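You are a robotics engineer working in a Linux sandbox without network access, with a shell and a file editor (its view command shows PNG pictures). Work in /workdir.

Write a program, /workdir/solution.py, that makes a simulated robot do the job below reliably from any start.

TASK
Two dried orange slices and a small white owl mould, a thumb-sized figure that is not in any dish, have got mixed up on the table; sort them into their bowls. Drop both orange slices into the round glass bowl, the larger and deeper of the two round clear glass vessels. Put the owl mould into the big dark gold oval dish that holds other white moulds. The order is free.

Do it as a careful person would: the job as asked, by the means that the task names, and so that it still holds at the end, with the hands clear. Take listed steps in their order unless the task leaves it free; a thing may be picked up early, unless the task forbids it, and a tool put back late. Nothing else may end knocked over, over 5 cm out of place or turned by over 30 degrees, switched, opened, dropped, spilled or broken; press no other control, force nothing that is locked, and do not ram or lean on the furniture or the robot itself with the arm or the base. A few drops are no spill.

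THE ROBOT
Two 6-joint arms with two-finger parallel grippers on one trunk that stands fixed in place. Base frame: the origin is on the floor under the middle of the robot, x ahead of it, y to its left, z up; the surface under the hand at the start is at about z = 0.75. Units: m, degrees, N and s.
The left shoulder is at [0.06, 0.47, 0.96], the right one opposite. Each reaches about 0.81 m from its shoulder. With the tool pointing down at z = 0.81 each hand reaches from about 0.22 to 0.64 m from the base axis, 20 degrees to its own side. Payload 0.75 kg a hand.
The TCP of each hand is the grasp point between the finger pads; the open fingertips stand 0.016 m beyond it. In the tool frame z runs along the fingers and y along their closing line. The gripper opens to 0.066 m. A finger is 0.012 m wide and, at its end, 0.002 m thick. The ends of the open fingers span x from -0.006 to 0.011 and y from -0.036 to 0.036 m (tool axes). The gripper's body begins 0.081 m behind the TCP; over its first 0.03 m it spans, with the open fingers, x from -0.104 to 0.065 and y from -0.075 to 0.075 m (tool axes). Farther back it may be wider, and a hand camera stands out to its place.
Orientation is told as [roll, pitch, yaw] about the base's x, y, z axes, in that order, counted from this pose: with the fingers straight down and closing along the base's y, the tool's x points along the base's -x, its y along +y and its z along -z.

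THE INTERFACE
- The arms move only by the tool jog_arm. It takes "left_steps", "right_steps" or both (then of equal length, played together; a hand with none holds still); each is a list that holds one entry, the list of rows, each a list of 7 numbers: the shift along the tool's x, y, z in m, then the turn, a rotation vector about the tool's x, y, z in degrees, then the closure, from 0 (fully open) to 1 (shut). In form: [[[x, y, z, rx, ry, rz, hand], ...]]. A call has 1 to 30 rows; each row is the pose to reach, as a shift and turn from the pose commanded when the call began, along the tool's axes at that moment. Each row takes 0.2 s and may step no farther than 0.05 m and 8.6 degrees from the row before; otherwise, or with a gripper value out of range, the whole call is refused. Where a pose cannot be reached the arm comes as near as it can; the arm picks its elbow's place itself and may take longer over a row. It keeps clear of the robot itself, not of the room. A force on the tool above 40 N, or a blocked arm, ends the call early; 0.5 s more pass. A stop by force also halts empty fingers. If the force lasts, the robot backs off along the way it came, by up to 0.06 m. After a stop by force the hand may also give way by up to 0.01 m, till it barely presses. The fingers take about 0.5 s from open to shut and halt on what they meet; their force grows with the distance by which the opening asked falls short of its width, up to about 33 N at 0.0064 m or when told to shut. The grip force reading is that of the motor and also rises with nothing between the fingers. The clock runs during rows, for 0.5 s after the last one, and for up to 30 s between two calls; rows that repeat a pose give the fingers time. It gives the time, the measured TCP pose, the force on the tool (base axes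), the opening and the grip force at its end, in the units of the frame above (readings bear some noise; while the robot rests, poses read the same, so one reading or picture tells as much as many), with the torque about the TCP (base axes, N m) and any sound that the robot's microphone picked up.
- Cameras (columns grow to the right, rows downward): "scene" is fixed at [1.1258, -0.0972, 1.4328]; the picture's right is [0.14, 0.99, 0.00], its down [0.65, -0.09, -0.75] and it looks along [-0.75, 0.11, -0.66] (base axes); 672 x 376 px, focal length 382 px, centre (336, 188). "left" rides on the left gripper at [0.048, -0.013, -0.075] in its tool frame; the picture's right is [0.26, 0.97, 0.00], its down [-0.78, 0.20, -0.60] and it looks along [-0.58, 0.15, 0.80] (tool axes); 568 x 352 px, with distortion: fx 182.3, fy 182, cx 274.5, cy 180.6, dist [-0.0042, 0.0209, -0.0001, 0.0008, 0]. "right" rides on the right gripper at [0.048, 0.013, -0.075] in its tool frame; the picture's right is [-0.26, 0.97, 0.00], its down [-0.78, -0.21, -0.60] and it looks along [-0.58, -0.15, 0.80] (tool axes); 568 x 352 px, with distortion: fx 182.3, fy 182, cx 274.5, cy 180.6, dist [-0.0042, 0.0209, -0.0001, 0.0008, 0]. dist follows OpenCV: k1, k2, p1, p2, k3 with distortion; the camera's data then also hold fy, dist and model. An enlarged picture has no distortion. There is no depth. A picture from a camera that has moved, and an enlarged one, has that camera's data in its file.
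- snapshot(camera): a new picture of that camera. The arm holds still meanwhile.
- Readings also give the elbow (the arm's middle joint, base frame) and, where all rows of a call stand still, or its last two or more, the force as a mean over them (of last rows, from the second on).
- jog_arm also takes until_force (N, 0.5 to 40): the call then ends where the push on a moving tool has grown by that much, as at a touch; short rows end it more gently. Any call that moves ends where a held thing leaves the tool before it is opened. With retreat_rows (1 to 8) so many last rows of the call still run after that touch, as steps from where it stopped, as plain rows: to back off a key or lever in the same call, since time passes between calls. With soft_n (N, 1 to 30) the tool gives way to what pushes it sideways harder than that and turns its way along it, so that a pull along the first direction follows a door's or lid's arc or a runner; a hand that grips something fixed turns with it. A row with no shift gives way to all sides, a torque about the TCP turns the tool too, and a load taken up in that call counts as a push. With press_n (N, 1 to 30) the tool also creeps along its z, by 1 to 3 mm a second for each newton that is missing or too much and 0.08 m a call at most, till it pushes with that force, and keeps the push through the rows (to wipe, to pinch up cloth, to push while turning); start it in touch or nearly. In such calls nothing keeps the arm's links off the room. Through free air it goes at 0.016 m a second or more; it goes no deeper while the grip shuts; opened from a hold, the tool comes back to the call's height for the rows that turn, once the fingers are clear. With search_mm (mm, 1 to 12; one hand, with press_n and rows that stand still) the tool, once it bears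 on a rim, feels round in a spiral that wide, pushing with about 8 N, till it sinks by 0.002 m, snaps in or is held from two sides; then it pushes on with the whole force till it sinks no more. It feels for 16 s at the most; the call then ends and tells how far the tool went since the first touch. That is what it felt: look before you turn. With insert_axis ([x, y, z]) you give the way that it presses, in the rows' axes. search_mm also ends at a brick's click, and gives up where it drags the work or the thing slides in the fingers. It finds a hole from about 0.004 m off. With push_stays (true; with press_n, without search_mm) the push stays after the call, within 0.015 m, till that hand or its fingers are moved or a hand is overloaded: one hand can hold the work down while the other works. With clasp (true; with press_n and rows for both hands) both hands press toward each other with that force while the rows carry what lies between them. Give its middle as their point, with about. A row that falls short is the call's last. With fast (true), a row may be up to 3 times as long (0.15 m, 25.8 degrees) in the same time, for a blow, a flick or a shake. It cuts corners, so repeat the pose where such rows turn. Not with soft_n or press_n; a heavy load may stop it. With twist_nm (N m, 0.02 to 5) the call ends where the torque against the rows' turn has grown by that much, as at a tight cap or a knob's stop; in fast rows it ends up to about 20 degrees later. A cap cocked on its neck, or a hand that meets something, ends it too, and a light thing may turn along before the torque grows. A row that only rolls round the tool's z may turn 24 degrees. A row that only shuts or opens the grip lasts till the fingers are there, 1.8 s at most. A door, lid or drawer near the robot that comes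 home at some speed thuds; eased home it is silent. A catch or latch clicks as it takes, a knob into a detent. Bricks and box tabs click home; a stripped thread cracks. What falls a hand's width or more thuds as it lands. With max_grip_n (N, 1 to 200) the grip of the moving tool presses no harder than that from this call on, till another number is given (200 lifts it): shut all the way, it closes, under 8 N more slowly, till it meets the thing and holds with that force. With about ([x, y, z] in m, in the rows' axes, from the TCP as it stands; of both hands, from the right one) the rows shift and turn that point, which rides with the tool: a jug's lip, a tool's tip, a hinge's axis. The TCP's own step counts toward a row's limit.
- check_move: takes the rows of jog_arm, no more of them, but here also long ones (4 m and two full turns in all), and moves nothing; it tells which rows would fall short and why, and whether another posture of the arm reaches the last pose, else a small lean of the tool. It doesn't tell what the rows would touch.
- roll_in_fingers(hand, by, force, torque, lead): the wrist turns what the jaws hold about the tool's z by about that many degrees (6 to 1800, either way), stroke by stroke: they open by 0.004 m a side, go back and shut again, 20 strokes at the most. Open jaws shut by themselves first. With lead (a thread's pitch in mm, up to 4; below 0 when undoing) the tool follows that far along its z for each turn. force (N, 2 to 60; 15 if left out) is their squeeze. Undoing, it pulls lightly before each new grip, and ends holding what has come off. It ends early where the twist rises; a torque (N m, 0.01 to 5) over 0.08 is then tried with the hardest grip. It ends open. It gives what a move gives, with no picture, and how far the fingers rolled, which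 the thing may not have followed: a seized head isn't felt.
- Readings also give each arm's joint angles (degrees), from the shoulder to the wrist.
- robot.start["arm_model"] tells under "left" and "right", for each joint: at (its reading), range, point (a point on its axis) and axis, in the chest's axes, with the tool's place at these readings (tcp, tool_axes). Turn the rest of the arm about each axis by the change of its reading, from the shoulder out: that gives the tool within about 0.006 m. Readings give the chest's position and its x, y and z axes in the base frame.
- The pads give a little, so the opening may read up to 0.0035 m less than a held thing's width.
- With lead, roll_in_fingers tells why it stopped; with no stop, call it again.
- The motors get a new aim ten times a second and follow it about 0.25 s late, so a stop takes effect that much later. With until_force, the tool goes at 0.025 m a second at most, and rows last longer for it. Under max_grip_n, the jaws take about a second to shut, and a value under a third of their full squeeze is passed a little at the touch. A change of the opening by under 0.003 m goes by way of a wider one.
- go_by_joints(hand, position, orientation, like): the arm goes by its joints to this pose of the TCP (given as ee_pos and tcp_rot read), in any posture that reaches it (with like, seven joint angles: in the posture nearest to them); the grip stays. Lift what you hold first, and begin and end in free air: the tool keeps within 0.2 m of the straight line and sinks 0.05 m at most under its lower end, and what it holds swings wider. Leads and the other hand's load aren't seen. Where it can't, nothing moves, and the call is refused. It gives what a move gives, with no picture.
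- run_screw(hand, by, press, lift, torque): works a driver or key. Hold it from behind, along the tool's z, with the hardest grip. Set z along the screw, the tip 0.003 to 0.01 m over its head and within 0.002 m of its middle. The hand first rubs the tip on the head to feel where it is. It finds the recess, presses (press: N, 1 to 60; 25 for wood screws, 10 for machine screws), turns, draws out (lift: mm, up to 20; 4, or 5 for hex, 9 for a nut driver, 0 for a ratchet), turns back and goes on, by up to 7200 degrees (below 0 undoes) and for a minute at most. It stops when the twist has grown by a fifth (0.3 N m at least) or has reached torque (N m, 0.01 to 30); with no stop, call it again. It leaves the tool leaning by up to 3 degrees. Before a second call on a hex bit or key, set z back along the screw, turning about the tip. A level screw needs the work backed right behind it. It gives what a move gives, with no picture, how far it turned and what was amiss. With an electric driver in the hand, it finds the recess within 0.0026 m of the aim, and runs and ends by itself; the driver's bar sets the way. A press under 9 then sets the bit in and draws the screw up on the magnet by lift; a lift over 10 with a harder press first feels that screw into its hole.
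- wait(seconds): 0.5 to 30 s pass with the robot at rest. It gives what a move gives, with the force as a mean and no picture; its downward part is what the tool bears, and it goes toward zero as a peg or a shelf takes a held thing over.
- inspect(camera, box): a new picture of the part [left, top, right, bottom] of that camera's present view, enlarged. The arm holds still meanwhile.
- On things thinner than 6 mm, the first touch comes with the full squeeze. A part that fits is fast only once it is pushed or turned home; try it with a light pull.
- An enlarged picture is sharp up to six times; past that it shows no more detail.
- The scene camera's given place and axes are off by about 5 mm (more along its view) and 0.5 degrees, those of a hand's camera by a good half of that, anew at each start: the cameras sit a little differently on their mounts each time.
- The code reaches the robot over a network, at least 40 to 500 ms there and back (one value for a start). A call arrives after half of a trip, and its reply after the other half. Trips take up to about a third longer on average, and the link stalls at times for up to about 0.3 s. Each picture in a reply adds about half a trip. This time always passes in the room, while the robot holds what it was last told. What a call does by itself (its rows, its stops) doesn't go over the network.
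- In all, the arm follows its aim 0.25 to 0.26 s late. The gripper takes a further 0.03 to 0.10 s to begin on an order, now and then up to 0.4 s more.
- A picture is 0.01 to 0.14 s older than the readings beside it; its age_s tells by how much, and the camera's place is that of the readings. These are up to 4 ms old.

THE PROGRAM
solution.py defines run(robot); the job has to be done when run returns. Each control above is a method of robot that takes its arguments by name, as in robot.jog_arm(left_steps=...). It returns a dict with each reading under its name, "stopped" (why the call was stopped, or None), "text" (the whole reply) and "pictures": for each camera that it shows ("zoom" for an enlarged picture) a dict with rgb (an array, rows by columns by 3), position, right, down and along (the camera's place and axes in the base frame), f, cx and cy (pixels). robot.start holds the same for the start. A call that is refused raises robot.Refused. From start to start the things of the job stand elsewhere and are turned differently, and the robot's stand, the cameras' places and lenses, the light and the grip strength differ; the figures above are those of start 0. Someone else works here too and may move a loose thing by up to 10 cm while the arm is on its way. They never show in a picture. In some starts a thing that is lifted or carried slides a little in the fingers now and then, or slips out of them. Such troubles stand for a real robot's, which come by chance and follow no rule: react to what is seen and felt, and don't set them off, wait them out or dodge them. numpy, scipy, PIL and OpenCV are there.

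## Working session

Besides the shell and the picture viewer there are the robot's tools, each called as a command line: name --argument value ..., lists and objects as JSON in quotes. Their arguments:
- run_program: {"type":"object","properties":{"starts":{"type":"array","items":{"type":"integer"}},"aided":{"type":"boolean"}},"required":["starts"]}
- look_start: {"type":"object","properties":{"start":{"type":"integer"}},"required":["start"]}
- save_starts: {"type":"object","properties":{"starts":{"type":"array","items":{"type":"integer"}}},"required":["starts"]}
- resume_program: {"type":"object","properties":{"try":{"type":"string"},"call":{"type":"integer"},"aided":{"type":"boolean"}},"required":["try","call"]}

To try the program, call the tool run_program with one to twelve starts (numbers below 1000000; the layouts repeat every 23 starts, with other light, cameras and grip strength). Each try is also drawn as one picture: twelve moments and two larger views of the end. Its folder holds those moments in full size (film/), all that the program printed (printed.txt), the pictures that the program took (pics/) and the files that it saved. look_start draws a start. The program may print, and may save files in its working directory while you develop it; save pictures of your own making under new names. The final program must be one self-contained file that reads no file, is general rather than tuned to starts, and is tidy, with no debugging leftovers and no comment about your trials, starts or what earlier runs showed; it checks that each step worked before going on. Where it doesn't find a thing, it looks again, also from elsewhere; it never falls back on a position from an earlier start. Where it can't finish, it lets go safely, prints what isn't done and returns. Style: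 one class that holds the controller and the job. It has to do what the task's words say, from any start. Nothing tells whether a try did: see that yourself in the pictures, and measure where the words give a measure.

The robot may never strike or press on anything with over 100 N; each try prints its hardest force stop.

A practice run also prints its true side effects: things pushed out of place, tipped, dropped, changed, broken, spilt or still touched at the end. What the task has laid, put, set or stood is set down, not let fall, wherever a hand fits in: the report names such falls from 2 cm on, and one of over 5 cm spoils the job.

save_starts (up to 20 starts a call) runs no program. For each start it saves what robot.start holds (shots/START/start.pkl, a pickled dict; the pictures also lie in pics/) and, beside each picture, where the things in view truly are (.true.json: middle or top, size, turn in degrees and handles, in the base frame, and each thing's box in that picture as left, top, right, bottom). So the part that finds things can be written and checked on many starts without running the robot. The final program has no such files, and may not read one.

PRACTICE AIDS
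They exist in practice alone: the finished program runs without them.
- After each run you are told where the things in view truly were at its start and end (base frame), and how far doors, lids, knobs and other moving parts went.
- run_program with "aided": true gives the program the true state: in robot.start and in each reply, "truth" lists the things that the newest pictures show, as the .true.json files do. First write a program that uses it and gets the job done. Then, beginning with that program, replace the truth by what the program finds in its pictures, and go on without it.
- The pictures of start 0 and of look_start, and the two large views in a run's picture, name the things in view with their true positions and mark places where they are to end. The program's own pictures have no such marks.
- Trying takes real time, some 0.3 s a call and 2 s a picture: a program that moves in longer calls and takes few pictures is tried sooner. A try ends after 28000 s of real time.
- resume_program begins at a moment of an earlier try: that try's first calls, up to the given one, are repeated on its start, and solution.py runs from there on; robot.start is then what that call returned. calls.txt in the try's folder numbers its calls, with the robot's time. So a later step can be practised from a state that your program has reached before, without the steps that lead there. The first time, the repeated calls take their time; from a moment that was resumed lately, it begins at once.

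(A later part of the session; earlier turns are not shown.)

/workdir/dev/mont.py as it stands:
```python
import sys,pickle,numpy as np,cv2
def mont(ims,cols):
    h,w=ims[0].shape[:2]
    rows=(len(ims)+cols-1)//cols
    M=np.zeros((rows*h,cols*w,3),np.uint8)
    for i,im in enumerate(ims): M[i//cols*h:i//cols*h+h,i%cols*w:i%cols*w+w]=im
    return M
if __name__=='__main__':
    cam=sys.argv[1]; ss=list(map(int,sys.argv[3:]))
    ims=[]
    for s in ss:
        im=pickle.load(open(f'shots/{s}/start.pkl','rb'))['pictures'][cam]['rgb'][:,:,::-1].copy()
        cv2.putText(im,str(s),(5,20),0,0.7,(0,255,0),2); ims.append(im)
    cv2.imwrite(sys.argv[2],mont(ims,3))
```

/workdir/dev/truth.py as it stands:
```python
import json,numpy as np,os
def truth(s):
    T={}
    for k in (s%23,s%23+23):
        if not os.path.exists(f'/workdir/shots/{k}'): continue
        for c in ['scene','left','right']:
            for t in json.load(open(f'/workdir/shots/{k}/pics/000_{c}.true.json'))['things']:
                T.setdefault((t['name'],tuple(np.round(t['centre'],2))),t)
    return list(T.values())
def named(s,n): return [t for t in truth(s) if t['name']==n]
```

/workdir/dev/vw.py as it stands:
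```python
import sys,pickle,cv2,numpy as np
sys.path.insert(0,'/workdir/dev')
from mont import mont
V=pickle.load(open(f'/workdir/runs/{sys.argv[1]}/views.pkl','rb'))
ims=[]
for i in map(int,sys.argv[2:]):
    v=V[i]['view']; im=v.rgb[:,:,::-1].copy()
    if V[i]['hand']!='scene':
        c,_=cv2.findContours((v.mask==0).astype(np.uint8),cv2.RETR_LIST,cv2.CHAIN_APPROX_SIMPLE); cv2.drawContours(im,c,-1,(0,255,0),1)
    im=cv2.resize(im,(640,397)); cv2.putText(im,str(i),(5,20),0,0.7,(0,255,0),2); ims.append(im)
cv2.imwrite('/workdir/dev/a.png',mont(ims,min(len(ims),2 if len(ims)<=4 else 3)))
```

```bash
cd /workdir && grep -v "settle\|travel\|hold" runs/012_start0/dev_log.txt | cut -c1-230 | sed -n 7,200p
```

```text
[ 24   38.4] STOCK (True,) cpu34.9 owl(306,14 y0 s0.84) slice(385,32 y0 s0.85) slice(334,-45 y0 s0.59) | candle(660,-104 y0 s0.54) cup(490,86 y0 s0.82) bottle(515,150 y0 s0.70) square glass(458,0 y-1 s0.56) tealight glass(502,-336
[ 24   38.4] PLAN owl(306,14 y0 s0.84) left  pos[306.   14.5 778. ] lean24 gap22 cost0.9 head-77 -> pos[650. 184. 779.] lean24 gap12 cost2.5 head-34 cpu0.6
[ 26   72.2]   view 7 left n 0 err [-0.2 -7.6 -4.8] [-0.9 -1.6 -0.5] cpu0.3
[ 26   72.2]   spot owl(305,17 y0 s0.59) shift3.4 cpu0.4
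[ 28   75.0]   view 8 left n 47 err [-0.3 -7.5 -0.5] [-1.4 -1.6 -0.3] cpu0.3
[ 28   75.0]   !! spot Setback('the owl is no longer where it was')
[ 29   78.7]   grip 0.066 w66.0 f0.1
[ 38   86.0] STOCK (False,) cpu1.7 owl(319,89 y0 s0.67) slice(385,31 y0 s0.64) slice(335,-44 y0 s0.52) | candle(660,-104 y0 s0.54) cup(490,86 y0 s0.82) bottle(515,150 y0 s0.70) square glass(458,0 y-1 s0.56) tealight glass(502,-336
[ 38   86.0] PLAN owl(319,89 y0 s0.67) left  pos[319.  89. 778.] lean24 gap22 cost0.9 head-63 -> pos[650. 184. 779.] lean24 gap12 cost2.5 head-34 cpu0.4
[ 40   92.5]   view 10 left n 57 err [ -0.1 -15.6  -3.6] [ 1.4 -2.1 -0.6] cpu0.3
[ 40   92.5]   spot owl(317,90 y0 s0.62) shift2.5 cpu0.3
[ 42   95.3]   view 11 left n 72 err [ 0.2 -8.6 -0.4] [-0.6 -1.7 -0.5] cpu0.3
[ 42   95.3]   spot lying owl(324,80 y122 s0.67) shift1012.5 cpu0.3
[ 42   95.3] PLAN lying owl(324,80 y122 s0.67) left  pos[323.8  80.  772. ] lean24 gap22 cost0.9 head-58 -> pos[650. 184. 773.] lean24 gap9 cost3.4 head-34 cpu0.5
[ 44   98.6]   view 12 left n 54 err [-0.3 -9.2 -0.2] [-0.9 -1.5 -0.8] cpu0.3
[ 44   98.6]   spot owl(318,90 y0 s0.70) shift1011.7 cpu0.4
[ 44   98.6] PLAN owl(318,90 y0 s0.70) left  pos[317.8  90.  778. ] lean24 gap22 cost0.9 head-63 -> pos[650. 184. 779.] lean24 gap12 cost2.5 head-34 cpu0.6
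[ 46  101.7]   view 13 left n 49 err [  1.4 -15.8  -1.5] [ 1.6 -1.4 -0.7] cpu0.3
[ 46  101.7]   spot owl(317,90 y0 s0.64) shift0.7 cpu0.3
[ 48  104.4]   view 14 left n 83 err [ 0.3 -8.7 -0.1] [-0.8 -1.5 -0.5] cpu0.3
[ 48  104.4]   spot lying owl(324,81 y126 s0.69) shift1011.9 cpu0.3
[ 48  104.4] PLAN lying owl(324,81 y126 s0.69) left  pos[324.   80.7 772. ] lean24 gap22 cost0.9 head-54 -> pos[650. 184. 773.] lean24 gap9 cost3.4 head-34 cpu0.5
[ 50  107.7]   view 15 left n 66 err [  0.  -12.1   0.4] [ 0.1 -1.  -1.2] cpu0.2
[ 50  107.7]   spot owl(317,90 y0 s0.70) shift1011.4 cpu0.3
[ 50  107.7] PLAN owl(317,90 y0 s0.70) left  pos[317.   89.8 778. ] lean24 gap22 cost0.9 head-63 -> pos[650. 184. 779.] lean24 gap12 cost2.5 head-34 cpu0.5
[ 52  110.6]   view 16 left n 63 err [  0.5 -14.7  -2.2] [ 1.2 -1.9 -0.6] cpu0.3
[ 52  110.6]   spot lying owl(322,84 y124 s0.67) shift1006.9 cpu0.3
[ 60  115.5] STOCK (False,) cpu2.5 owl(319,89 y0 s0.67) slice(385,31 y0 s0.64) slice(335,-44 y0 s0.52) | candle(660,-104 y0 s0.54) cup(490,86 y0 s0.82) bottle(515,150 y0 s0.70) square glass(458,0 y-1 s0.56) tealight glass(502,-336
[ 60  115.5] PLAN owl(319,89 y0 s0.67) left  pos[319.  89. 778.] lean24 gap22 cost0.9 head-63 -> pos[650. 184. 779.] lean24 gap12 cost2.5 head-34 cpu0.6
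[ 62  123.2]   view 18 left n 52 err [-0.8 -9.6 -1.5] [-0.4 -2.2 -0.4] cpu0.3
[ 62  123.2]   spot lying owl(321,83 y120 s0.70) shift1006.4 cpu0.3
[ 62  123.2] PLAN lying owl(321,83 y120 s0.70) left  pos[321.3  83.  772. ] lean24 gap22 cost0.9 head-60 -> pos[650. 184. 773.] lean24 gap9 cost3.4 head-34 cpu0.4
[ 64  126.0]   view 19 left n 65 err [  0.7 -11.6   0.5] [ 0.3 -1.2 -1. ] cpu0.2
[ 64  126.0]   spot lying owl(321,83 y124 s0.69) shift0.0 cpu0.2
[ 66  128.7]   view 20 left n 58 err [-0.3 -9.2  0.5] [-0.8 -1.4 -0.6] cpu0.3
[ 66  128.7]   spot owl(318,90 y0 s0.68) shift1007.8 cpu0.3
[ 66  128.7] PLAN owl(318,90 y0 s0.68) left  pos[317.8  90.  778. ] lean24 gap22 cost0.9 head-63 -> pos[650. 184. 779.] lean24 gap12 cost2.5 head-34 cpu0.6
[ 68  132.1]   view 21 left n 53 err [  1.6 -13.4  -0.2] [ 0.7 -1.2 -0.7] cpu0.2
[ 68  132.1]   spot lying owl(322,83 y122 s0.67) shift1008.1 cpu0.3
[ 68  132.1] PLAN lying owl(322,83 y122 s0.67) left  pos[322.3  83.2 772. ] lean24 gap22 cost0.9 head-58 -> pos[650. 184. 773.] lean24 gap9 cost3.4 head-34 cpu0.4
[ 70  134.8]   view 22 left n 60 err [  1.7 -16.3  -1.4] [ 1.7 -1.  -0.9] cpu0.2
[ 70  134.8]   spot owl(317,91 y0 s0.68) shift1009.3 cpu0.3
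[ 70  134.8] PLAN owl(317,91 y0 s0.68) left  pos[316.8  90.8 778. ] lean24 gap22 cost0.9 head-63 -> pos[650. 184. 779.] lean24 gap12 cost2.5 head-34 cpu0.5
[ 72  137.7]   view 23 left n 62 err [  2.  -15.9  -0.3] [ 1.8 -1.2 -0.7] cpu0.4
[ 72  137.7]   spot lying owl(321,83 y122 s0.69) shift1008.7 cpu0.4
[ 80  142.8] STOCK (False,) cpu2.1 owl(319,89 y0 s0.67) slice(385,31 y0 s0.64) slice(335,-44 y0 s0.52) | candle(660,-104 y0 s0.54) cup(490,86 y0 s0.82) bottle(515,150 y0 s0.70) square glass(458,0 y-1 s0.56) tealight glass(502,-336
[ 80  142.8] PLAN owl(319,89 y0 s0.67) left  pos[319.  89. 778.] lean24 gap22 cost0.9 head-63 -> pos[650. 184. 779.] lean24 gap12 cost2.5 head-34 cpu0.5
[ 82  149.9]   view 25 left n 58 err [ -1.8 -16.2  -3.8] [ 2.1 -2.6 -0.8] cpu0.3
[ 82  149.9]   spot lying owl(320,85 y122 s0.65) shift1003.8 cpu0.3
[ 82  149.9] PLAN lying owl(320,85 y122 s0.65) left  pos[319.8  85.2 772. ] lean24 gap22 cost0.9 head-58 -> pos[650. 184. 773.] lean24 gap9 cost3.4 head-34 cpu0.4
[ 84  152.8]   view 26 left n 64 err [  0.7 -15.1  -2.9] [ 1.3 -1.9 -0.6] cpu0.3
[ 84  152.8]   spot lying owl(322,84 y126 s0.68) shift2.4 cpu0.4
[ 86  155.6]   view 27 left n 70 err [-0.3 -9.9 -0.1] [-0.3 -1.4 -0.5] cpu0.2
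[ 86  155.6]   spot owl(318,90 y0 s0.68) shift1007.1 cpu0.3
[ 86  155.6] PLAN owl(318,90 y0 s0.68) left  pos[317.5  90.  778. ] lean24 gap22 cost0.9 head-63 -> pos[650. 184. 779.] lean24 gap12 cost2.5 head-34 cpu0.5
[ 88  158.9]   view 28 left n 49 err [  5.7 -15.9   1.8] [ 2.   0.4 -1.1] cpu0.4
[ 88  158.9]   spot owl(318,90 y0 s0.66) shift0.5 cpu0.4
[ 90  161.9]   view 29 left n 0 err [  5.7 -15.9   1.8] [ 2.   0.4 -1.1] cpu0.4
[ 90  161.9]   spot lying owl(328,76 y126 s0.67) shift1017.7 cpu0.5
[ 90  161.9] PLAN lying owl(328,76 y126 s0.67) left  pos[328.5  75.8 772. ] lean24 gap22 cost0.9 head-54 -> pos[650. 184. 773.] lean24 gap9 cost3.4 head-34 cpu0.5
[ 92  165.3]   view 30 left n 63 err [  0.  -13.   -0.2] [ 0.2 -1.1 -0.9] cpu0.3
[ 92  165.3]   spot owl(318,90 y0 s0.70) shift1017.8 cpu0.3
[ 92  165.3] PLAN owl(318,90 y0 s0.70) left  pos[317.5  89.8 778. ] lean24 gap22 cost0.9 head-63 -> pos[650. 184. 779.] lean24 gap12 cost2.5 head-34 cpu0.5
[ 94  168.3]   view 31 left n 68 err [  0.9 -14.1  -1.6] [ 0.9 -1.7 -0.4] cpu0.3
[ 94  168.3]   spot lying owl(322,83 y122 s0.68) shift1008.1 cpu0.3
[102  173.2] STOCK (False,) cpu2.0 owl(319,89 y0 s0.67) slice(385,31 y0 s0.64) slice(335,-44 y0 s0.52) | candle(660,-104 y0 s0.54) cup(490,86 y0 s0.82) bottle(515,150 y0 s0.70) square glass(458,0 y-1 s0.56) tealight glass(502,-336
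[102  173.2] PLAN owl(319,89 y0 s0.67) left  pos[319.  89. 778.] lean24 gap22 cost0.9 head-63 -> pos[650. 184. 779.] lean24 gap12 cost2.5 head-34 cpu0.5
[104  180.2]   view 33 left n 52 err [  1.1 -15.1  -2.1] [ 1.4 -1.7 -0.4] cpu0.3
[104  180.2]   spot lying owl(321,84 y122 s0.64) shift1005.0 cpu0.4
[104  180.2] PLAN lying owl(321,84 y122 s0.64) left  pos[321.3  84.5 772. ] lean24 gap22 cost0.9 head-58 -> pos[650. 184. 773.] lean24 gap9 cost3.4 head-34 cpu0.5
[106  183.2]   view 34 left n 52 err [  1.  -16.   -0.9] [ 1.6 -1.3 -0.8] cpu0.3
[106  183.2]   spot owl(317,90 y0 s0.69) shift1007.5 cpu0.3
[106  183.2] PLAN owl(317,90 y0 s0.69) left  pos[316.8  90.5 778. ] lean24 gap22 cost0.9 head-63 -> pos[650. 184. 779.] lean24 gap12 cost2.5 head-34 cpu0.5
[108  186.3]   view 35 left n 49 err [ -0.5 -19.9  -5.1] [ 2.8 -2.6 -0.3] cpu0.3
[108  186.3]   spot lying owl(320,86 y124 s0.63) shift1005.9 cpu0.3
[108  186.3] PLAN lying owl(320,86 y124 s0.63) left  pos[320.5  86.  772. ] lean24 gap22 cost0.9 head-64 -> pos[650. 184. 773.] lean24 gap9 cost3.4 head-34 cpu0.4
[110  189.2]   view 36 left n 63 err [  0.7 -15.6  -2.1] [ 2.1 -2.  -0.4] cpu0.3
[110  189.2]   spot lying owl(320,83 y118 s0.66) shift3.0 cpu0.3
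[112  191.9]   view 37 left n 65 err [ 0.2 -8.1  0.1] [-0.6 -1.6 -0.4] cpu0.3
[112  191.9]   spot lying owl(324,80 y122 s0.67) shift4.2 cpu0.3
[117  201.4]   grip 0.015 w27.6 f12.5
[121  211.1]   view 38 left n 0 err [ 0.2 -8.1  0.1] [-0.6 -1.6 -0.4] cpu0.3
[127  219.4]   touch [650. 184. 773.] reached17.3 miss[ 0.9 -0.2 15.2] rot[-0.2 -0.  -0. ] F[ 32.2 -15.2  -7.3] w27.1
[128  222.5]   grip 0.0411 w41.5 f0.1
[138  232.7] STOCK (False,) cpu2.5 slice(385,31 y0 s0.65) slice(335,-44 y0 s0.52) | candle(660,-104 y0 s0.54) cup(490,86 y0 s0.82) bottle(515,150 y0 s0.70) square glass(458,0 y-1 s0.56) tealight glass(502,-336 y0 s0.70) dish(662,1
[138  232.7] PLAN slice(385,31 y0 s0.65) right  pos[380.8  30.1 768.1] lean24 gap22 cost1.0 head12 -> pos[ 522.1 -223.5  843. ] lean0 gap22 cost0.3 head28 cpu0.2
[140  240.9]   view 40 right n 72 err [-0.1  1.6 -0.4] [-0.8 -1.7  3.2] cpu0.3
[140  240.9]   spot slice(386,31 y0 s0.75) shift0.5 cpu0.3
[142  243.6]   view 41 right n 72 err [-0.9  1.6  0.8] [-0.7 -1.6  3.5] cpu0.3
[142  243.6]   spot slice(386,31 y0 s0.75) shift0.0 cpu0.3
[147  249.4]   view 42 right n 35 err [-1.   2.6  1.6] [-1.  -1.8  3.3] cpu0.2
[147  249.4]   spot slice(386,31 y0 s0.75) shift0.0 cpu0.2
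[153  257.3]   touch [381.3  30.1 768.1] reached0.8 miss[1.1 0.5 0.9] rot[ 0.2 -0.3 -0.3] F[1.6 6.6 7.6] w54.1
[154  260.3]   grip 0.029 w36.7 f6.4
[158  269.0]   view 43 right n 95 err [-1.8  1.9 -4.8] [-1.2 -1.5  3.2] cpu0.2
[158  269.0]   spot bowl(521,-220 y0 s0.26) shift3.9 cpu0.3
[160  271.4]   view 44 right n 83 err [-1.2  2.3 -1.5] [-0.8 -1.4  3.1] cpu0.3
[160  271.4]   spot bowl(521,-220 y0 s0.47) shift0.5 cpu0.4
[163  276.7]   grip 0.0479 w47.8 f0.1
[172  284.8] STOCK (False,) cpu2.4 slice(336,-39 y0 s0.52) | candle(660,-104 y0 s0.54) cup(490,86 y0 s0.82) bottle(515,150 y0 s0.70) square glass(458,0 y-1 s0.56) tealight glass(502,-336 y0 s0.70) dish(662,132 y80 s0.73) bowl(522,
[172  284.8] PLAN slice(336,-39 y0 s0.52) right  pos[335.5 -39.  767. ] lean0 gap22 cost0.3 head57 -> pos[ 521.7 -219.4  843. ] lean0 gap22 cost0.3 head28 cpu0.2
[174  292.4]   view 46 right n 40 err [ 0.8 -5.6 -2.7] [-0.4 -1.5  3.3] cpu0.2
[174  292.4]   spot slice(334,-46 y0 s0.50) shift7.6 cpu0.3
[174  292.4] PLAN slice(334,-46 y0 s0.50) right  pos[334.5 -46.5 767. ] lean0 gap22 cost0.3 head57 -> pos[ 521.7 -219.4  843. ] lean0 gap22 cost0.3 head28 cpu0.2
[176  295.0]   view 47 right n 27 err [-3.3 -0.5 -2.5] [-2.  -1.4  3.7] cpu0.3
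[176  295.0]   spot slice(330,-46 y0 s0.52) shift4.1 cpu0.3
[178  297.8]   view 48 right n 68 err [ 0.5 -4.4 -2. ] [-1.1 -1.2  3.5] cpu0.3
[178  297.8]   spot slice(334,-46 y0 s0.51) shift4.1 cpu0.3
[181  301.1]   view 49 right n 35 err [ 0.1 -5.2 -1.1] [-0.7 -2.2  3.3] cpu0.2
[181  301.1]   spot slice(334,-46 y0 s0.48) shift0.0 cpu0.3
[188  310.3]   touch [334.5 -46.5 767. ] reached-1.0 miss[ 1.6 -0.1 -0.9] rot[-0.2 -0.1  0.1] F[-10.6 -15.8  11.3] w54.0
[189  313.8]   grip 0.029 w32.4 f4.2
[192  321.0]   view 50 right n 93 err [ 0.1  2.7 -2.6] [-1.1 -1.1  2.8] cpu0.3
[192  321.0]   spot bowl(517,-216 y0 s0.52) shift5.9 cpu0.3
[194  323.5]   view 51 right n 72 err [-0.   2.8 -3.3] [-1.3 -1.2  3.1] cpu0.3
[194  323.5]   spot bowl(517,-217 y0 s0.47) shift0.8 cpu0.3
[197  328.9]   grip 0.045399999999999996 w45.3 f0.1
[206  336.9] STOCK (False,) cpu2.1 | candle(660,-104 y0 s0.54) cup(490,86 y0 s0.82) bottle(515,150 y0 s0.70) square glass(458,0 y-1 s0.56) tealight glass(502,-336 y0 s0.70) dish(662,132 y80 s0.72) bowl(517,-216 y0 s0.33)
[206  336.9] END
```

```bash
cd /workdir && sed -n '/^\[112/,/^\[129/p' runs/012_start0/dev_log.txt | cut -c1-200; for s in 1; do echo == $s; grep -v "settle\|hold" runs/012_start$s/dev_log.txt | cut -c1-330 | sed -n 9,200p; done
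```

```text
[112  191.9]   view 37 left n 65 err [ 0.2 -8.1  0.1] [-0.6 -1.6 -0.4] cpu0.3
[112  191.9]   spot lying owl(324,80 y122 s0.67) shift4.2 cpu0.3
[114  195.1]   settle [323.5  80.  820. ] miss[-0.7  0.1 -1.6] rot[0.4 0.1 0.1] F[-2.5  2.  -9.1] w51.9
[115  196.7]   settle [323.5  80.  794. ] miss[ 1.2  0.1 -0.4] rot[-0.1 -0.2  0.3] F[ 3.  -4.   7.7] w51.9
[116  198.4]   settle [323.5  80.  772. ] miss[ 0.8  0.3 -0.9] rot[-0.1 -0.1  0.2] F[ 2.7 -3.9  6.6] w51.9
[117  201.4]   grip 0.015 w27.6 f12.5
[117  201.4]   hold w27.6 f12.5
[118  203.3]   hold w27.5 f15.9
[120  211.1]  travel left [650. 184. 833.] miss[-3.9  1.  -8.7] rot[ 0.4  0.9 -0.5] F[-26.6  11.7   1. ] w27.1 cpu0.1
[120  211.1]   hold w27.1 f16.7
[121  211.1]   view 38 left n 0 err [ 0.2 -8.1  0.1] [-0.6 -1.6 -0.4] cpu0.3
[122  213.0]   settle [650. 184. 808.] miss[ 1.3 -0.6  4.3] rot[-0.2 -0.2  0. ] F[ 5.5 -2.1  4.5] w27.1
[122  213.0]   hold w27.1 f16.0
[125  217.0]   settle [650. 184. 791.] miss[ 0.2  0.5 -2.5] rot[0.4 0.2 0. ] F[-10.5   5.3  -6.1] w27.1
[127  219.4]   touch [650. 184. 773.] reached17.3 miss[ 0.9 -0.2 15.2] rot[-0.2 -0.  -0. ] F[ 32.2 -15.2  -7.3] w27.1
[127  219.4]   hold w27.1 f16.5
[128  222.5]   grip 0.0411 w41.5 f0.1
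[131  231.7]  travel left [ 140.  250. 1060.] miss[-0.8  2.2  6.8] rot[-2.5 -0.8  0. ] F[ 3.9 -7.   0.7] w41.5 cpu0.1
[138  232.7] STOCK (False,) cpu2.5 slice(385,31 y0 s0.65) slice(335,-44 y0 s0.52) | candle(660,-104 y0 s0.54) cup(490,86 y0 s0.82) bottle(515,150 y0 s0.70) square glass(458,0 y-1 s0.56) tealight glass
[138  232.7] PLAN slice(385,31 y0 s0.65) right  pos[380.8  30.1 768.1] lean24 gap22 cost1.0 head12 -> pos[ 522.1 -223.5  843. ] lean0 gap22 cost0.3 head28 cpu0.2
[139  240.9]  travel right [325.1  18.2 896. ] miss[-2.1 -0.2 -0.7] rot[-0.1  0.1 -0.3] F[ -5.7 -15.8   0.3] w54.0 cpu0.1
[140  240.9]   view 40 right n 72 err [-0.1  1.6 -0.4] [-0.8 -1.7  3.2] cpu0.3
[140  240.9]   spot slice(386,31 y0 s0.75) shift0.5 cpu0.3
[141  243.6]  travel right [381.3  30.1 813.1] miss[ 0.9  1.2 -1.3] rot[ 0.  -0.2  0. ] F[-11.1 -19.4   3.3] w54.0 cpu0.0
[142  243.6]   view 41 right n 72 err [-0.9  1.6  0.8] [-0.7 -1.6  3.5] cpu0.3
[142  243.6]   spot slice(386,31 y0 s0.75) shift0.0 cpu0.3
[144  246.7]   settle [381.3  30.1 796.1] miss[ 0.6 -0.5 -1. ] rot[-0.2  0.   0. ] F[-0.7 -1.5  2.9] w54.0
[146  249.4]   settle [381.3  30.1 782.1] miss[ 0.7 -0.2 -0.8] rot[-0.2  0.   0.3] F[0.5 4.1 5.3] w54.0
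[147  249.4]   view 42 right n 35 err [-1.   2.6  1.6] [-1.  -1.8  3.3] cpu0.2
[147  249.4]   spot slice(386,31 y0 s0.75) shift0.0 cpu0.2
[148  251.1]   settle [381.3  30.1 776.1] miss[-0.7  0.2 -1.2] rot[-0.2  0.1  0.2] F[2.9 5.1 4.8] w54.0
[153  257.3]   touch [381.3  30.1 768.1] reached0.8 miss[1.1 0.5 0.9] rot[ 0.2 -0.3 -0.3] F[1.6 6.6 7.6] w54.1
[154  260.3]   grip 0.029 w36.7 f6.4
[154  260.3]   hold w36.7 f6.4
[155  262.2]   hold w33.9 f3.8
[157  269.0]  travel right [ 522.1 -223.5  923. ] miss[ 1.1 -4.5 -1.4] rot[-0.2 -0.2 -0.4] F[-21.6 -10.8  -4. ] w33.9 cpu0.1
[157  269.0]   hold w33.9 f3.6
[158  269.0]   view 43 right n 95 err [-1.8  1.9 -4.8] [-1.2 -1.5  3.2] cpu0.2
[158  269.0]   spot bowl(521,-220 y0 s0.26) shift3.9 cpu0.3
[159  271.4]   settle [ 521.  -219.8  874. ] miss[ 0.  -2.6 -2.4] rot[-0.3  0.1 -0.1] F[5.6 3.1 5.5] w33.9
[160  271.4]   view 44 right n 83 err [-1.2  2.3 -1.5] [-0.8 -1.4  3.1] cpu0.3
[160  271.4]   spot bowl(521,-220 y0 s0.47) shift0.5 cpu0.4
[161  273.4]   settle [ 521.4 -220.1  857. ] miss[0.1 1.  0.4] rot[-0.1 -0.2 -0.1] F[3.3 0.8 4.8] w33.9
[162  274.9]   settle [ 521.4 -220.1  843. ] miss[-1.   0.4 -0.6] rot[-0.1 -0.2 -0.1] F[2.5 1.2 5.7] w33.9
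[162  274.9]   hold w33.9 f3.9
[163  276.7]   grip 0.0479 w47.8 f0.1
[165  283.9]  travel right [ 140. -250. 1060.] miss[-0.6 -0.4  8.2] rot[ 1.5 -0.2  0.2] F[4.9 9.6 3.3] w47.8 cpu0.1
[172  284.8] STOCK (False,) cpu2.4 slice(336,-39 y0 s0.52) | candle(660,-104 y0 s0.54) cup(490,86 y0 s0.82) bottle(515,150 y0 s0.70) square glass(458,0 y-1 s0.56) tealight glass(502,-336 y0 s0.70) dis
[172  284.8] PLAN slice(336,-39 y0 s0.52) right  pos[335.5 -39.  767. ] lean0 gap22 cost0.3 head57 -> pos[ 521.7 -219.4  843. ] lean0 gap22 cost0.3 head28 cpu0.2
[173  292.4]  travel right [335.5 -39.  907. ] miss[-1.4 -0.4 -2.4] rot[0.  0.1 0.2] F[-13.1 -18.4  -3.6] w54.0 cpu0.0
[174  292.4]   view 46 right n 40 err [ 0.8 -5.6 -2.7] [-0.4 -1.5  3.3] cpu0.2
[174  292.4]   spot slice(334,-46 y0 s0.50) shift7.6 cpu0.3
[174  292.4] PLAN slice(334,-46 y0 s0.50) right  pos[334.5 -46.5 767. ] lean0 gap22 cost0.3 head57 -> pos[ 521.7 -219.4  843. ] lean0 gap22 cost0.3 head28 cpu0.2
[175  295.0]  travel right [334.5 -46.5 907. ] miss[-0.   2.1  0.8] rot[-0.1 -0.1  0.2] F[-11.6 -18.2  -3.9] w54.0 cpu0.0
[176  295.0]   view 47 right n 27 err [-3.3 -0.5 -2.5] [-2.  -1.4  3.7] cpu0.3
[176  295.0]   spot slice(330,-46 y0 s0.52) shift4.1 cpu0.3
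[177  297.8]  travel right [330.5 -45.5 812. ] miss[ 0.9 -0.1 -0.5] rot[ 0.1  0.1 -0.1] F[2.4 6.  4.9] w54.0 cpu0.0
[178  297.8]   view 48 right n 68 err [ 0.5 -4.4 -2. ] [-1.1 -1.2  3.5] cpu0.3
[178  297.8]   spot slice(334,-46 y0 s0.51) shift4.1 cpu0.3
[179  299.7]   settle [334.5 -46.5 795. ] miss[0.2 0.  1.3] rot[ 0.3  0.1 -0.4] F[ -9.9 -15.7   3.8] w54.0
[180  301.1]   settle [334.5 -46.5 781. ] miss[-0.7 -1.4 -1.2] rot[-0.2 -0.  -0.2] F[2.6 3.8 6.1] w54.0
[181  301.1]   view 49 right n 35 err [ 0.1 -5.2 -1.1] [-0.7 -2.2  3.3] cpu0.2
[181  301.1]   spot slice(334,-46 y0 s0.48) shift0.0 cpu0.3
[182  302.8]   settle [334.5 -46.5 775. ] miss[ 0.  -0.1 -1.2] rot[-0.1 -0.2  0. ] F[-11.9 -16.3   3.3] w54.0
[188  310.3]   touch [334.5 -46.5 767. ] reached-1.0 miss[ 1.6 -0.1 -0.9] rot[-0.2 -0.1  0.1] F[-10.6 -15.8  11.3] w54.0
[189  313.8]   grip 0.029 w32.4 f4.2
[189  313.8]   hold w32.4 f4.2
[190  315.8]   hold w31.4 f2.9
[191  321.0]  travel right [ 521.7 -219.4  923. ] miss[ 0.7 -2.4  0.8] rot[-0.1 -0.2 -0.4] F[-3.7 -1.1 -7.7] w31.4 cpu0.1
[191  321.0]   hold w31.4 f4.0
[192  321.0]   view 50 right n 93 err [ 0.1  2.7 -2.6] [-1.1 -1.1  2.8] cpu0.3
[192  321.0]   spot bowl(517,-216 y0 s0.52) shift5.9 cpu0.3
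[193  323.5]   settle [ 516.9 -216.   874. ] miss[ 1.   0.4 -0.8] rot[-0.1  0.2  0.2] F[6.2 2.7 5.7] w31.4
[194  323.5]   view 51 right n 72 err [-0.   2.8 -3.3] [-1.3 -1.2  3.1] cpu0.3
[194  323.5]   spot bowl(517,-217 y0 s0.47) shift0.8 cpu0.3
[195  325.6]   settle [ 516.9 -216.8  857. ] miss[-0.2 -0.7  0.7] rot[-0.2 -0.2  0.3] F[4.7 3.1 5.1] w31.4
[196  327.0]   settle [ 516.9 -216.8  843. ] miss[ 0.1  0.6 -0.2] rot[ 0.   0.  -0.2] F[6.  3.2 6.1] w31.4
[196  327.0]   hold w31.4 f4.1
[197  328.9]   grip 0.045399999999999996 w45.3 f0.1
[199  336.0]  travel right [ 140. -250. 1060.] miss[-3.2 -2.7  6.7] rot[ 1.7 -0.4 -0.1] F[ 1.1  1.8 -5.9] w45.3 cpu0.1
[206  336.9] STOCK (False,) cpu2.1 | candle(660,-104 y0 s0.54) cup(490,86 y0 s0.82) bottle(515,150 y0 s0.70) square glass(458,0 y-1 s0.56) tealight glass(502,-336 y0 s0.70) dish(662,132 y80 s0.72) bow
[206  336.9] END
== 1
[ 27   36.3]   view 1 left n 42 err [-4.4  1.8  3.2] [-1.5 -0.9  0.3] cpu0.4
[ 27   36.3]   view 2 left n 72 err [-4.5 -0.3  3.4] [-1.1 -0.1  0.1] cpu0.4
[ 27   36.3]   view 3 left n 85 err [-2.4 -3.6  2.9] [-0.9 -0.3  0.2] cpu0.4
[ 27   36.3]   view 4 right n 96 err [-1.7 -0.8 -1.3] [0.5 3.5 0.9] cpu0.4
[ 27   36.3]   view 5 right n 100 err [ 4.2 -3.9 -3. ] [-1.3  4.2  0.6] cpu0.4
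[ 27   36.3]   view 6 right n 0 err [ 4.2 -3.9 -3. ] [-1.3  4.2  0.6] cpu0.2
[ 27   36.3] STOCK (True,) cpu34.1 owl(320,46 y0 s0.84) slice(460,-38 y0 s0.85) slice(384,-24 y0 s0.59) | candle(754,115 y0 s0.67) cup(496,129 y0 s0.67) bottle(468,193 y0 s0.66) square glass(534,45 y43 s0.76) dish(590,284 y127 s0.60) bowl(609,-206 y0 s0.38)
[ 27   36.3] PLAN owl(320,46 y0 s0.84) left  pos[320.  46. 778.] lean0 gap22 cost0.3 head-58 -> pos[538.  279.5 779. ] lean0 gap9 cost2.4 head31 cpu0.8
[ 28   70.0]  travel left [320.  46. 918.] miss[ 1.6 -0.1  0.9] rot[-0.1 -0.3 -0.2] F[-11.5  17.3  -2.4] w52.0 cpu0.1
[ 29   70.0]   view 7 left n 97 err [-2.3  1.1  1.5] [-1.1 -0.3  0.5] cpu0.3
[ 29   70.0]   spot owl(319,46 y0 s0.77) shift1.1 cpu0.3
[ 30   72.7]  travel left [319.   46.5 838. ] miss[-1.3 -0.4 -1.2] rot[ 0.1 -0.1  0. ] F[ 2.1 -2.4  5.3] w52.0 cpu0.0
[ 31   72.7]   view 8 left n 79 err [-0.6 -0.9 -1.7] [ 1.3 -0.  -0. ] cpu0.3
[ 31   72.7]   spot owl(319,47 y0 s0.74) shift0.7 cpu0.3
[ 36   81.0]   grip 0.015 w29.0 f13.7
[ 39   89.8]  travel left [538.  279.5 839. ] miss[-0.3  1.8 -0.2] rot[0.2 0.  0.2] F[-19.7   6.6   0.2] w29.0 cpu0.1
[ 40   89.8]   view 9 left n 0 err [-0.6 -0.9 -1.7] [ 1.3 -0.  -0. ] cpu0.3
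[ 54  107.6]   touch [538.  279.5 779. ] reached-2.9 miss[ 1.9  1.  -2.4] rot[ 0.1 -0.2  0.2] F[-18.5   7.3   1.6] w29.0
[ 55  110.2]   grip 0.043000000000000003 w42.7 f0.2
[ 58  119.4]  travel left [ 140.  250. 1060.] miss[0.8 2.3 7.1] rot[-1.4 -0.6  0.3] F[ 2.5 -1.6 -9.4] w42.7 cpu0.1
[ 68  120.2] STOCK (False,) cpu2.3 slice(460,-39 y0 s0.75) slice(384,-25 y0 s0.57) | candle(754,115 y0 s0.67) cup(496,129 y0 s0.67) bottle(468,193 y0 s0.66) square glass(534,45 y43 s0.76) dish(590,285 y125 s0.59) bowl(609,-206 y0 s0.38)
[ 68  120.2] PLAN slice(460,-39 y0 s0.75) right  pos[457.5 -39.6 767.9] lean12 gap22 cost0.5 head17 -> pos[ 605.9 -207.3  844.1] lean18 gap22 cost0.8 head26 cpu0.1
[ 69  128.1]  travel right [429.7 -48.2 904.8] miss[ 1.5 -1.5 -0.8] rot[-0.2  0.1 -0.3] F[-12.3 -16.4  -2.4] w54.0 cpu0.1
[ 70  128.1]   view 11 right n 110 err [ 1.1 -7.4 -3.8] [-0.6  3.5 -0.5] cpu0.2
[ 70  128.1]   spot slice(460,-39 y0 s0.72) shift0.0 cpu0.3
[ 71  130.6]  travel right [457.5 -39.6 812.9] miss[-1.1  1.  -1.5] rot[ 0.1 -0.   0.1] F[-13.6 -15.7   2.9] w54.0 cpu0.0
[ 72  130.6]   view 12 right n 160 err [ 1.7 -8.  -3.1] [-0.5  3.5 -0.7] cpu0.3
[ 72  130.6]   spot slice(460,-39 y0 s0.73) shift0.0 cpu0.3
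[ 75  133.8]   view 13 right n 97 err [ 1.8 -8.4 -3.4] [-0.5  3.4 -0.9] cpu0.2
[ 75  133.8]   spot slice(460,-39 y0 s0.73) shift0.0 cpu0.2
[ 83  143.6]   touch [457.5 -39.6 767.9] reached-1.0 miss[ 1.6  1.3 -0.9] rot[ 0.4 -0.4 -0.2] F[5.5 7.8 8.1] w54.0
[ 84  146.9]   grip 0.029 w37.7 f4.4
[ 86  153.4]  travel right [ 583.6 -218.   920.2] miss[-1.4  2.  -3.3] rot[-0.2  0.5 -0.3] F[-18.3  -9.3  -2.8] w33.0 cpu0.0
[ 87  153.4]   view 14 right n 69 err [ 1.5 -7.  -4.2] [1.3 3.8 0.6] cpu0.2
[ 87  153.4]   spot bowl(610,-207 y0 s0.26) shift2.1 cpu0.3
[ 89  155.8]   view 15 right n 72 err [ 1.5 -7.8 -5.6] [1.3 3.7 0.4] cpu0.3
[ 89  155.8]   !! spot Setback('the bowl is no longer where it was')
[ 90  158.4]   grip 0.047 w47.0 f0.0
[ 93  166.6]  travel right [ 140. -250. 1060.] miss[-1.8 -1.6  9.7] rot[ 1.7 -0.3 -0.5] F[ 1.9  1.7 -6.1] w47.0 cpu0.1
[103  167.4] STOCK (False,) cpu2.5 slice(384,-23 y0 s0.58) | candle(754,115 y0 s0.67) cup(496,129 y0 s0.67) bottle(468,193 y0 s0.66) square glass(534,45 y43 s0.76) dish(590,284 y127 s0.60) bowl(609,-204 y0 s0.38)
[103  167.4] PLAN slice(384,-23 y0 s0.58) right  pos[383.6 -24.  767.5] lean6 gap22 cost0.3 head69 -> pos[ 606.3 -205.8  844.1] lean18 gap22 cost0.8 head26 cpu0.2
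[104  175.1]  travel right [378.4 -37.6 906.8] miss[1.5 0.5 0.3] rot[-0.3 -0.  -0.1] F[-12.4 -18.1  -3.1] w54.3 cpu0.1
[105  175.1]   view 17 right n 102 err [ 0.1 -8.4 -1.6] [-0.5  3.5  0.1] cpu0.3
[105  175.1]   spot slice(383,-25 y0 s0.68) shift2.2 cpu0.3
[106  177.7]  travel right [382.6 -26.  812.5] miss[-0.1 -0.2  0.7] rot[-0.1 -0.  -0. ] F[1.8 4.2 5.9] w54.3 cpu0.0
[107  177.7]   view 18 right n 164 err [ 1.4 -8.9 -1.2] [-0.5  3.4 -0.5] cpu0.3
[107  177.7]   spot slice(383,-25 y0 s0.71) shift0.0 cpu0.3
[111  182.0]   view 19 right n 93 err [ 2.1 -8.9 -1.4] [-0.5  3.6 -0.5] cpu0.2
[111  182.0]   spot slice(384,-25 y0 s0.69) shift0.5 cpu0.3
[119  191.7]   touch [383.1 -26.  767.5] reached-1.2 miss[ 0.8  0.6 -1.1] rot[ 0.1 -0.   0.2] F[ 0.1 -2.6  8.3] w54.3
[120  194.9]   grip 0.029 w33.1 f4.5
[122  201.8]  travel right [ 584.  -216.5  920.2] miss[-1.9  0.5 -2.6] rot[-0.1  0.7  0.1] F[-19.3  -9.4  -2.8] w31.0 cpu0.1
[123  201.8]   view 20 right n 73 err [ 2.5 -5.8 -4.3] [0.9 4.1 0.8] cpu0.3
[123  201.8]   !! spot Setback('the bowl is no longer where it was')
[124  204.2]   grip 0.045 w45.2 f0.0
[127  212.6]  travel right [ 140. -250. 1060.] miss[-0.8 -2.3  7.6] rot[ 1.6 -0.4  0.2] F[3.8 9.9 4.7] w45.2 cpu0.1
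[137  213.4] STOCK (False,) cpu2.4 | candle(754,115 y0 s0.67) cup(496,129 y0 s0.67) bottle(468,193 y0 s0.66) square glass(534,45 y43 s0.76) dish(590,285 y125 s0.59) bowl(610,-204 y0 s0.37)
[137  213.4] END
```

```bash
cd /workdir && for s in 2 3; do echo == $s; grep -v "settle\|hold\|travel" runs/012_start$s/dev_log.txt | cut -c1-200 | sed -n 7,200p; done; python3 - <<'EOF'
import sys; sys.path.insert(0,'/workdir/dev')
from truth import *
for s in (0,1,5): print([t['size'] for t in named(s,'dried orange slice')])
for t in truth(0):
    if 'mould' in t['name']: print(t)
EOF
python3 dev/vw.py 012_start1 14 15 20; cp dev/a.png dev/b.png; python3 dev/vw.py 012_start0 8 43 44; python3 -c "
import cv2,numpy as np
cv2.imwrite('/workdir/dev/a.png',np.vstack([cv2.imread('/workdir/dev/a.png'),cv2.imread('/workdir/dev/b.png')]))"
```

```text
== 2
[ 22   34.9] STOCK (True,) cpu33.9 owl(243,50 y0 s0.85) slice(245,-76 y0 s0.87) slice(248,-146 y0 s0.73) | candle(613,-155 y0 s0.61) cup(440,37 y0 s0.64) bottle(468,102 y0 s0.69) square glass(408,-51 
[ 22   34.9] PLAN owl(243,50 y0 s0.85) left  pos[243.  50. 778.] lean18 gap22 cost1.0 head-149 -> pos[587.5 120.  779. ] lean18 gap12 cost2.2 head-24 cpu0.7
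[ 25   70.8]   view 7 left n 98 err [-1.1  4.2  3.1] [ 1.2 -0.9 -6. ] cpu0.2
[ 25   70.8]   spot owl(244,50 y0 s0.63) shift1.1 cpu0.3
[ 27   73.3]   view 8 left n 111 err [-0.8  3.9  3.7] [ 1.  -0.6 -6.2] cpu0.3
[ 27   73.3]   spot owl(309,40 y0 s0.65) shift65.7 cpu0.7
[ 27   73.3] PLAN owl(309,40 y0 s0.65) left  pos[309.  40. 778.] lean18 gap22 cost0.6 head-60 -> pos[587.5 120.  779. ] lean18 gap12 cost2.2 head-24 cpu0.7
[ 30   81.7]   view 9 left n 66 err [1.4 1.5 3.3] [ 3.6 -1.3 -5.3] cpu0.2
[ 30   81.7]   spot owl(309,41 y0 s0.69) shift1.5 cpu0.3
[ 32   84.2]   view 10 left n 128 err [-0.7  1.6  2.8] [ 3.2 -1.4 -5.6] cpu0.2
[ 32   84.2]   spot owl(309,41 y0 s0.67) shift0.5 cpu0.3
[ 36   91.6]   grip 0.015 w28.1 f13.9
[ 40  100.2]   view 11 left n 0 err [-0.7  1.6  2.8] [ 3.2 -1.4 -5.6] cpu0.3
[ 55  118.6]   touch [587.5 120.  779. ] reached-2.4 miss[ 0.3  0.4 -2.3] rot[-0.2 -0.1  0.4] F[-20.5  14.    4.8] w28.2
[ 56  120.3]   grip 0.0422 w42.0 f0.1
[ 64  130.4] STOCK (False,) cpu2.1 slice(245,-76 y0 s0.74) slice(249,-146 y0 s0.67) | candle(613,-155 y0 s0.61) cup(440,37 y0 s0.64) bottle(468,102 y0 s0.69) square glass(408,-51 y-2 s0.70) tealight g
[ 64  130.4] PLAN slice(245,-76 y0 s0.74) right  pos[246.1 -74.7 767.8] lean-10 gap12 cost1.6 head50 -> pos[ 457.2 -276.   843. ] lean0 gap22 cost0.3 head26 cpu0.2
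[ 66  136.7]   view 13 right n 136 err [-2.4  2.9 -4.1] [ 1.1 -0.6 -1.5] cpu0.2
[ 66  136.7]   spot slice(245,-76 y0 s0.70) shift0.0 cpu0.3
[ 68  139.2]   view 14 right n 122 err [-2.4  4.  -4.1] [ 1.1 -0.6 -1.5] cpu0.3
[ 68  139.2]   spot slice(246,-76 y0 s0.74) shift0.7 cpu0.3
[ 71  142.3]   view 15 right n 76 err [-2.5  3.8 -4.4] [ 1.1 -0.8 -1.5] cpu0.2
[ 71  142.3]   spot slice(246,-76 y0 s0.73) shift0.5 cpu0.2
[ 81  154.2]   touch [246.6 -74.7 767.8] reached-6.1 miss[ 0.9  2.2 -6.1] rot[ 0.3 -0.4 -0.4] F[ 5.2 11.  11.1] w54.3
[ 82  160.6]   grip 0.029 w39.5 f3.7
[ 85  167.6]   view 16 right n 116 err [ 1.   1.7 -5.3] [ 0.6 -1.3 -1.3] cpu0.3
[ 85  167.6]   spot bowl(457,-276 y0 s0.40) shift0.4 cpu0.3
[ 87  169.9]   view 17 right n 94 err [ 1.5  2.5 -5.1] [ 0.3 -1.  -1.4] cpu0.4
[ 87  169.9]   spot bowl(457,-275 y0 s0.44) shift0.4 cpu0.4
[ 91  176.5]   grip 0.0477 w47.6 f0.1
[ 98  183.8] STOCK (False,) cpu1.9 slice(249,-146 y0 s0.66) | candle(613,-155 y0 s0.61) cup(440,37 y0 s0.64) bottle(468,102 y0 s0.69) square glass(408,-51 y-2 s0.70) tealight glass(453,-392 y0 s0.71) 
[ 98  183.8] PLAN slice(249,-146 y0 s0.66) right  pos[ 250.3 -145.5  767.8] lean-10 gap16 cost1.0 head-0 -> pos[ 456.9 -275.6  843. ] lean0 gap22 cost0.3 head26 cpu0.2
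[100  190.9]   view 19 right n 110 err [ 0.5  1.4 -4.1] [ 0.5 -0.6 -1.5] cpu0.3
[100  190.9]   spot slice(249,-146 y0 s0.59) shift0.5 cpu0.3
[102  193.4]   view 20 right n 75 err [ 1.3  2.1 -4.4] [ 0.6 -0.1 -1.6] cpu0.3
[102  193.4]   spot slice(249,-147 y0 s0.64) shift0.5 cpu0.3
[105  196.5]   view 21 right n 59 err [ 1.1  2.5 -4.6] [ 0.5 -0.1 -1.6] cpu0.3
[105  196.5]   spot slice(249,-146 y0 s0.61) shift0.5 cpu0.3
[114  207.4]   touch [ 250.3 -146.   767.8] reached-5.8 miss[ 1.2  1.3 -5.7] rot[ 0.3 -0.2 -0.2] F[ 8.4 10.1  3. ] w53.0
[115  211.1]   grip 0.029 w33.2 f3.7
[118  217.6]   view 22 right n 115 err [ 3.8  3.  -4.5] [ 0.5 -0.9 -1.8] cpu0.3
[118  217.6]   spot bowl(457,-276 y0 s0.38) shift0.5 cpu0.4
[120  220.0]   view 23 right n 94 err [ 2.9  4.3 -5. ] [ 0.2 -1.  -1.9] cpu0.3
[120  220.0]   !! spot Setback('the bowl is no longer where it was')
[121  223.3]   grip 0.0453 w45.1 f0.1
[128  231.1] STOCK (False,) cpu2.1 | candle(613,-155 y0 s0.61) cup(440,37 y0 s0.64) bottle(468,102 y0 s0.69) square glass(408,-51 y-2 s0.70) tealight glass(453,-392 y0 s0.71) dish(616,84 y80 s0.73) bo
[128  231.1] END
== 3
[ 22   37.0] STOCK (True,) cpu34.1 owl(369,110 y0 s0.91) slice(315,-48 y0 s0.87) slice(332,22 y0 s0.64) | candle(665,-54 y0 s0.59) cup(491,137 y0 s0.72) bottle(516,202 y0 s0.73) square glass(459,49 y-
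[ 22   37.0] PLAN owl(369,110 y0 s0.91) left  pos[368.5 110.  778. ] lean18 gap22 cost0.6 head-49 -> pos[646.5 219.  779. ] lean18 gap16 cost1.6 head-22 cpu0.5
[ 24   70.8]   view 7 left n 72 err [1.3 0.8 1.6] [-0.4  3.   3.2] cpu0.2
[ 24   70.8]   spot owl(368,110 y0 s0.71) shift0.7 cpu0.3
[ 26   73.4]   view 8 left n 138 err [3.3 4.8 0.7] [-0.8  2.5  3.6] cpu0.3
[ 26   73.4]   !! spot Setback('the owl is no longer where it was')
[ 27   76.0]   grip 0.0658 w66.1 f0.1
[ 34   83.1] STOCK (False,) cpu1.5 owl(330,184 y0 s0.73) slice(314,-48 y0 s0.75) slice(333,22 y0 s0.60) | candle(665,-54 y0 s0.59) cup(491,137 y0 s0.72) bottle(516,202 y0 s0.73) square glass(459,49 y-
[ 34   83.1] PLAN owl(330,184 y0 s0.73) left  pos[330. 184. 778.] lean18 gap22 cost0.6 head-32 -> pos[646.5 219.  779. ] lean18 gap16 cost1.6 head-22 cpu0.3
[ 36   88.3]   view 10 left n 134 err [-0.5  2.1 -0.7] [-0.8  2.6  3.5] cpu0.2
[ 36   88.3]   spot owl(330,184 y0 s0.68) shift0.7 cpu0.3
[ 38   90.9]   view 11 left n 106 err [ 1.9  5.  -0. ] [-0.5  2.3  4. ] cpu0.3
[ 38   90.9]   spot owl(329,184 y0 s0.73) shift0.7 cpu0.4
[ 42   98.6]   grip 0.015 w28.3 f12.6
[ 46  107.8]   view 12 left n 0 err [ 1.9  5.  -0. ] [-0.5  2.3  4. ] cpu0.3
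[ 58  122.8]   touch [646.5 219.  779. ] reached-2.2 miss[ 0.3 -0.3 -2.1] rot[-0.1 -0.  -0.1] F[-13.8   6.9   6.5] w28.3
[ 59  124.4]   grip 0.0423 w42.3 f0.2
[ 67  134.5] STOCK (False,) cpu1.9 slice(314,-48 y0 s0.75) slice(333,22 y0 s0.59) | candle(665,-54 y0 s0.59) cup(491,137 y0 s0.72) bottle(516,202 y0 s0.73) square glass(459,49 y-2 s0.75) tealight glas
[ 67  134.5] PLAN slice(314,-48 y0 s0.75) right  pos[314.  -48.5 767. ] lean0 gap22 cost0.3 head59 -> pos[ 347.  -173.6  843. ] lean0 gap22 cost0.3 head46 cpu0.2
[ 69  140.7]   view 14 right n 106 err [ 1.2 -1.7 -3.6] [-1.3 -1.2  1.3] cpu0.3
[ 69  140.7]   spot slice(314,-49 y0 s0.72) shift0.5 cpu0.3
[ 71  143.3]   view 15 right n 137 err [ 1.8 -2.8 -3.6] [-1.2 -1.2  1.4] cpu0.2
[ 71  143.3]   spot slice(315,-50 y0 s0.74) shift0.7 cpu0.3
[ 74  146.5]   view 16 right n 98 err [ 1.7 -2.7 -3.4] [-1.2 -1.2  1.5] cpu0.2
[ 74  146.5]   spot slice(315,-50 y0 s0.74) shift0.0 cpu0.3
[ 82  156.4]   touch [314.5 -49.5 767. ] reached-0.2 miss[-1.4  1.  -0. ] rot[ 0.1  0.3 -0.2] F[-5.6 -6.3  4.4] w54.0
[ 83  159.5]   grip 0.029 w33.1 f5.2
[ 86  165.9]   view 17 right n 124 err [ 2.5 -1.9 -3.6] [-1.2 -1.1  1.4] cpu0.3
[ 86  165.9]   spot bowl(345,-174 y0 s0.28) shift1.5 cpu0.3
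[ 88  168.4]   view 18 right n 129 err [ 2.6 -1.7 -3.7] [-1.4 -1.3  1.4] cpu0.4
[ 88  168.4]   spot bowl(345,-174 y0 s0.44) shift0.4 cpu0.4
[ 91  174.3]   grip 0.047099999999999996 w47.2 f0.1
[ 98  181.0] STOCK (False,) cpu2.1 slice(332,23 y0 s0.59) | candle(665,-54 y0 s0.59) cup(491,137 y0 s0.72) bottle(516,202 y0 s0.73) square glass(459,49 y-2 s0.75) tealight glass(505,-290 y0 s0.75) dis
[ 98  181.0] PLAN slice(332,23 y0 s0.59) right  pos[331.5  21.6 767.5] lean6 gap22 cost0.3 head61 -> pos[ 345.1 -172.9  843. ] lean0 gap22 cost0.3 head46 cpu0.2
[102  193.4]   view 20 right n 101 err [ 1.8 -2.9 -3.9] [-1.2 -1.2  1.4] cpu0.4
[102  193.4]   spot slice(332,22 y0 s0.54) shift1.0 cpu0.4
[104  196.2]   view 21 right n 116 err [ 2.1 -3.7 -4. ] [-1.2 -1.2  1.4] cpu0.2
[104  196.2]   spot slice(332,22 y0 s0.55) shift0.0 cpu0.3
[107  199.3]   view 22 right n 77 err [ 2.2 -3.8 -3.9] [-1.5 -1.6  1.5] cpu0.3
[107  199.3]   spot slice(332,21 y0 s0.51) shift0.7 cpu0.3
[114  208.1]   touch [331.   20.1 767.5] reached0.5 miss[-0.2  0.7  0.5] rot[ 0.2 -0.   0. ] F[-1.2  1.6  9.3] w53.9
[115  211.4]   grip 0.029 w32.0 f4.5
[118  217.6]   view 23 right n 71 err [-0.6 -0.9 -9.9] [-1.8 -2.7  1. ] cpu0.3
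[118  217.6]   spot bowl(343,-171 y0 s0.42) shift3.2 cpu0.3
[120  220.0]   view 24 right n 100 err [ 1.1 -2.5 -8.8] [-1.4 -3.   0.9] cpu0.3
[120  220.0]   spot bowl(342,-171 y0 s0.33) shift0.5 cpu0.4
[123  225.9]   grip 0.0451 w45.1 f0.1
[132  238.2] STOCK (False,) cpu2.1 | candle(665,-54 y0 s0.59) cup(491,137 y0 s0.72) bottle(516,202 y0 s0.73) square glass(459,49 y-2 s0.75) tealight glass(505,-290 y0 s0.75) dish(667,183 y80 s0.75) bo
[132  238.2] END
[[0.041, 0.041, 0.004], [0.038, 0.038, 0.004]]
[[0.041, 0.041, 0.004], [0.038, 0.038, 0.004]]
[[0.041, 0.041, 0.004], [0.038, 0.038, 0.004]]
{'name': 'owl mould', 'centre': [0.305, 0.016, 0.779], 'size': [0.03, 0.03, 0.056], 'yaw': -7.0, 'tilt': 0, 'foot_top_z': [0.751, 0.807], 'box': [328, 164, 340, 183]}
```

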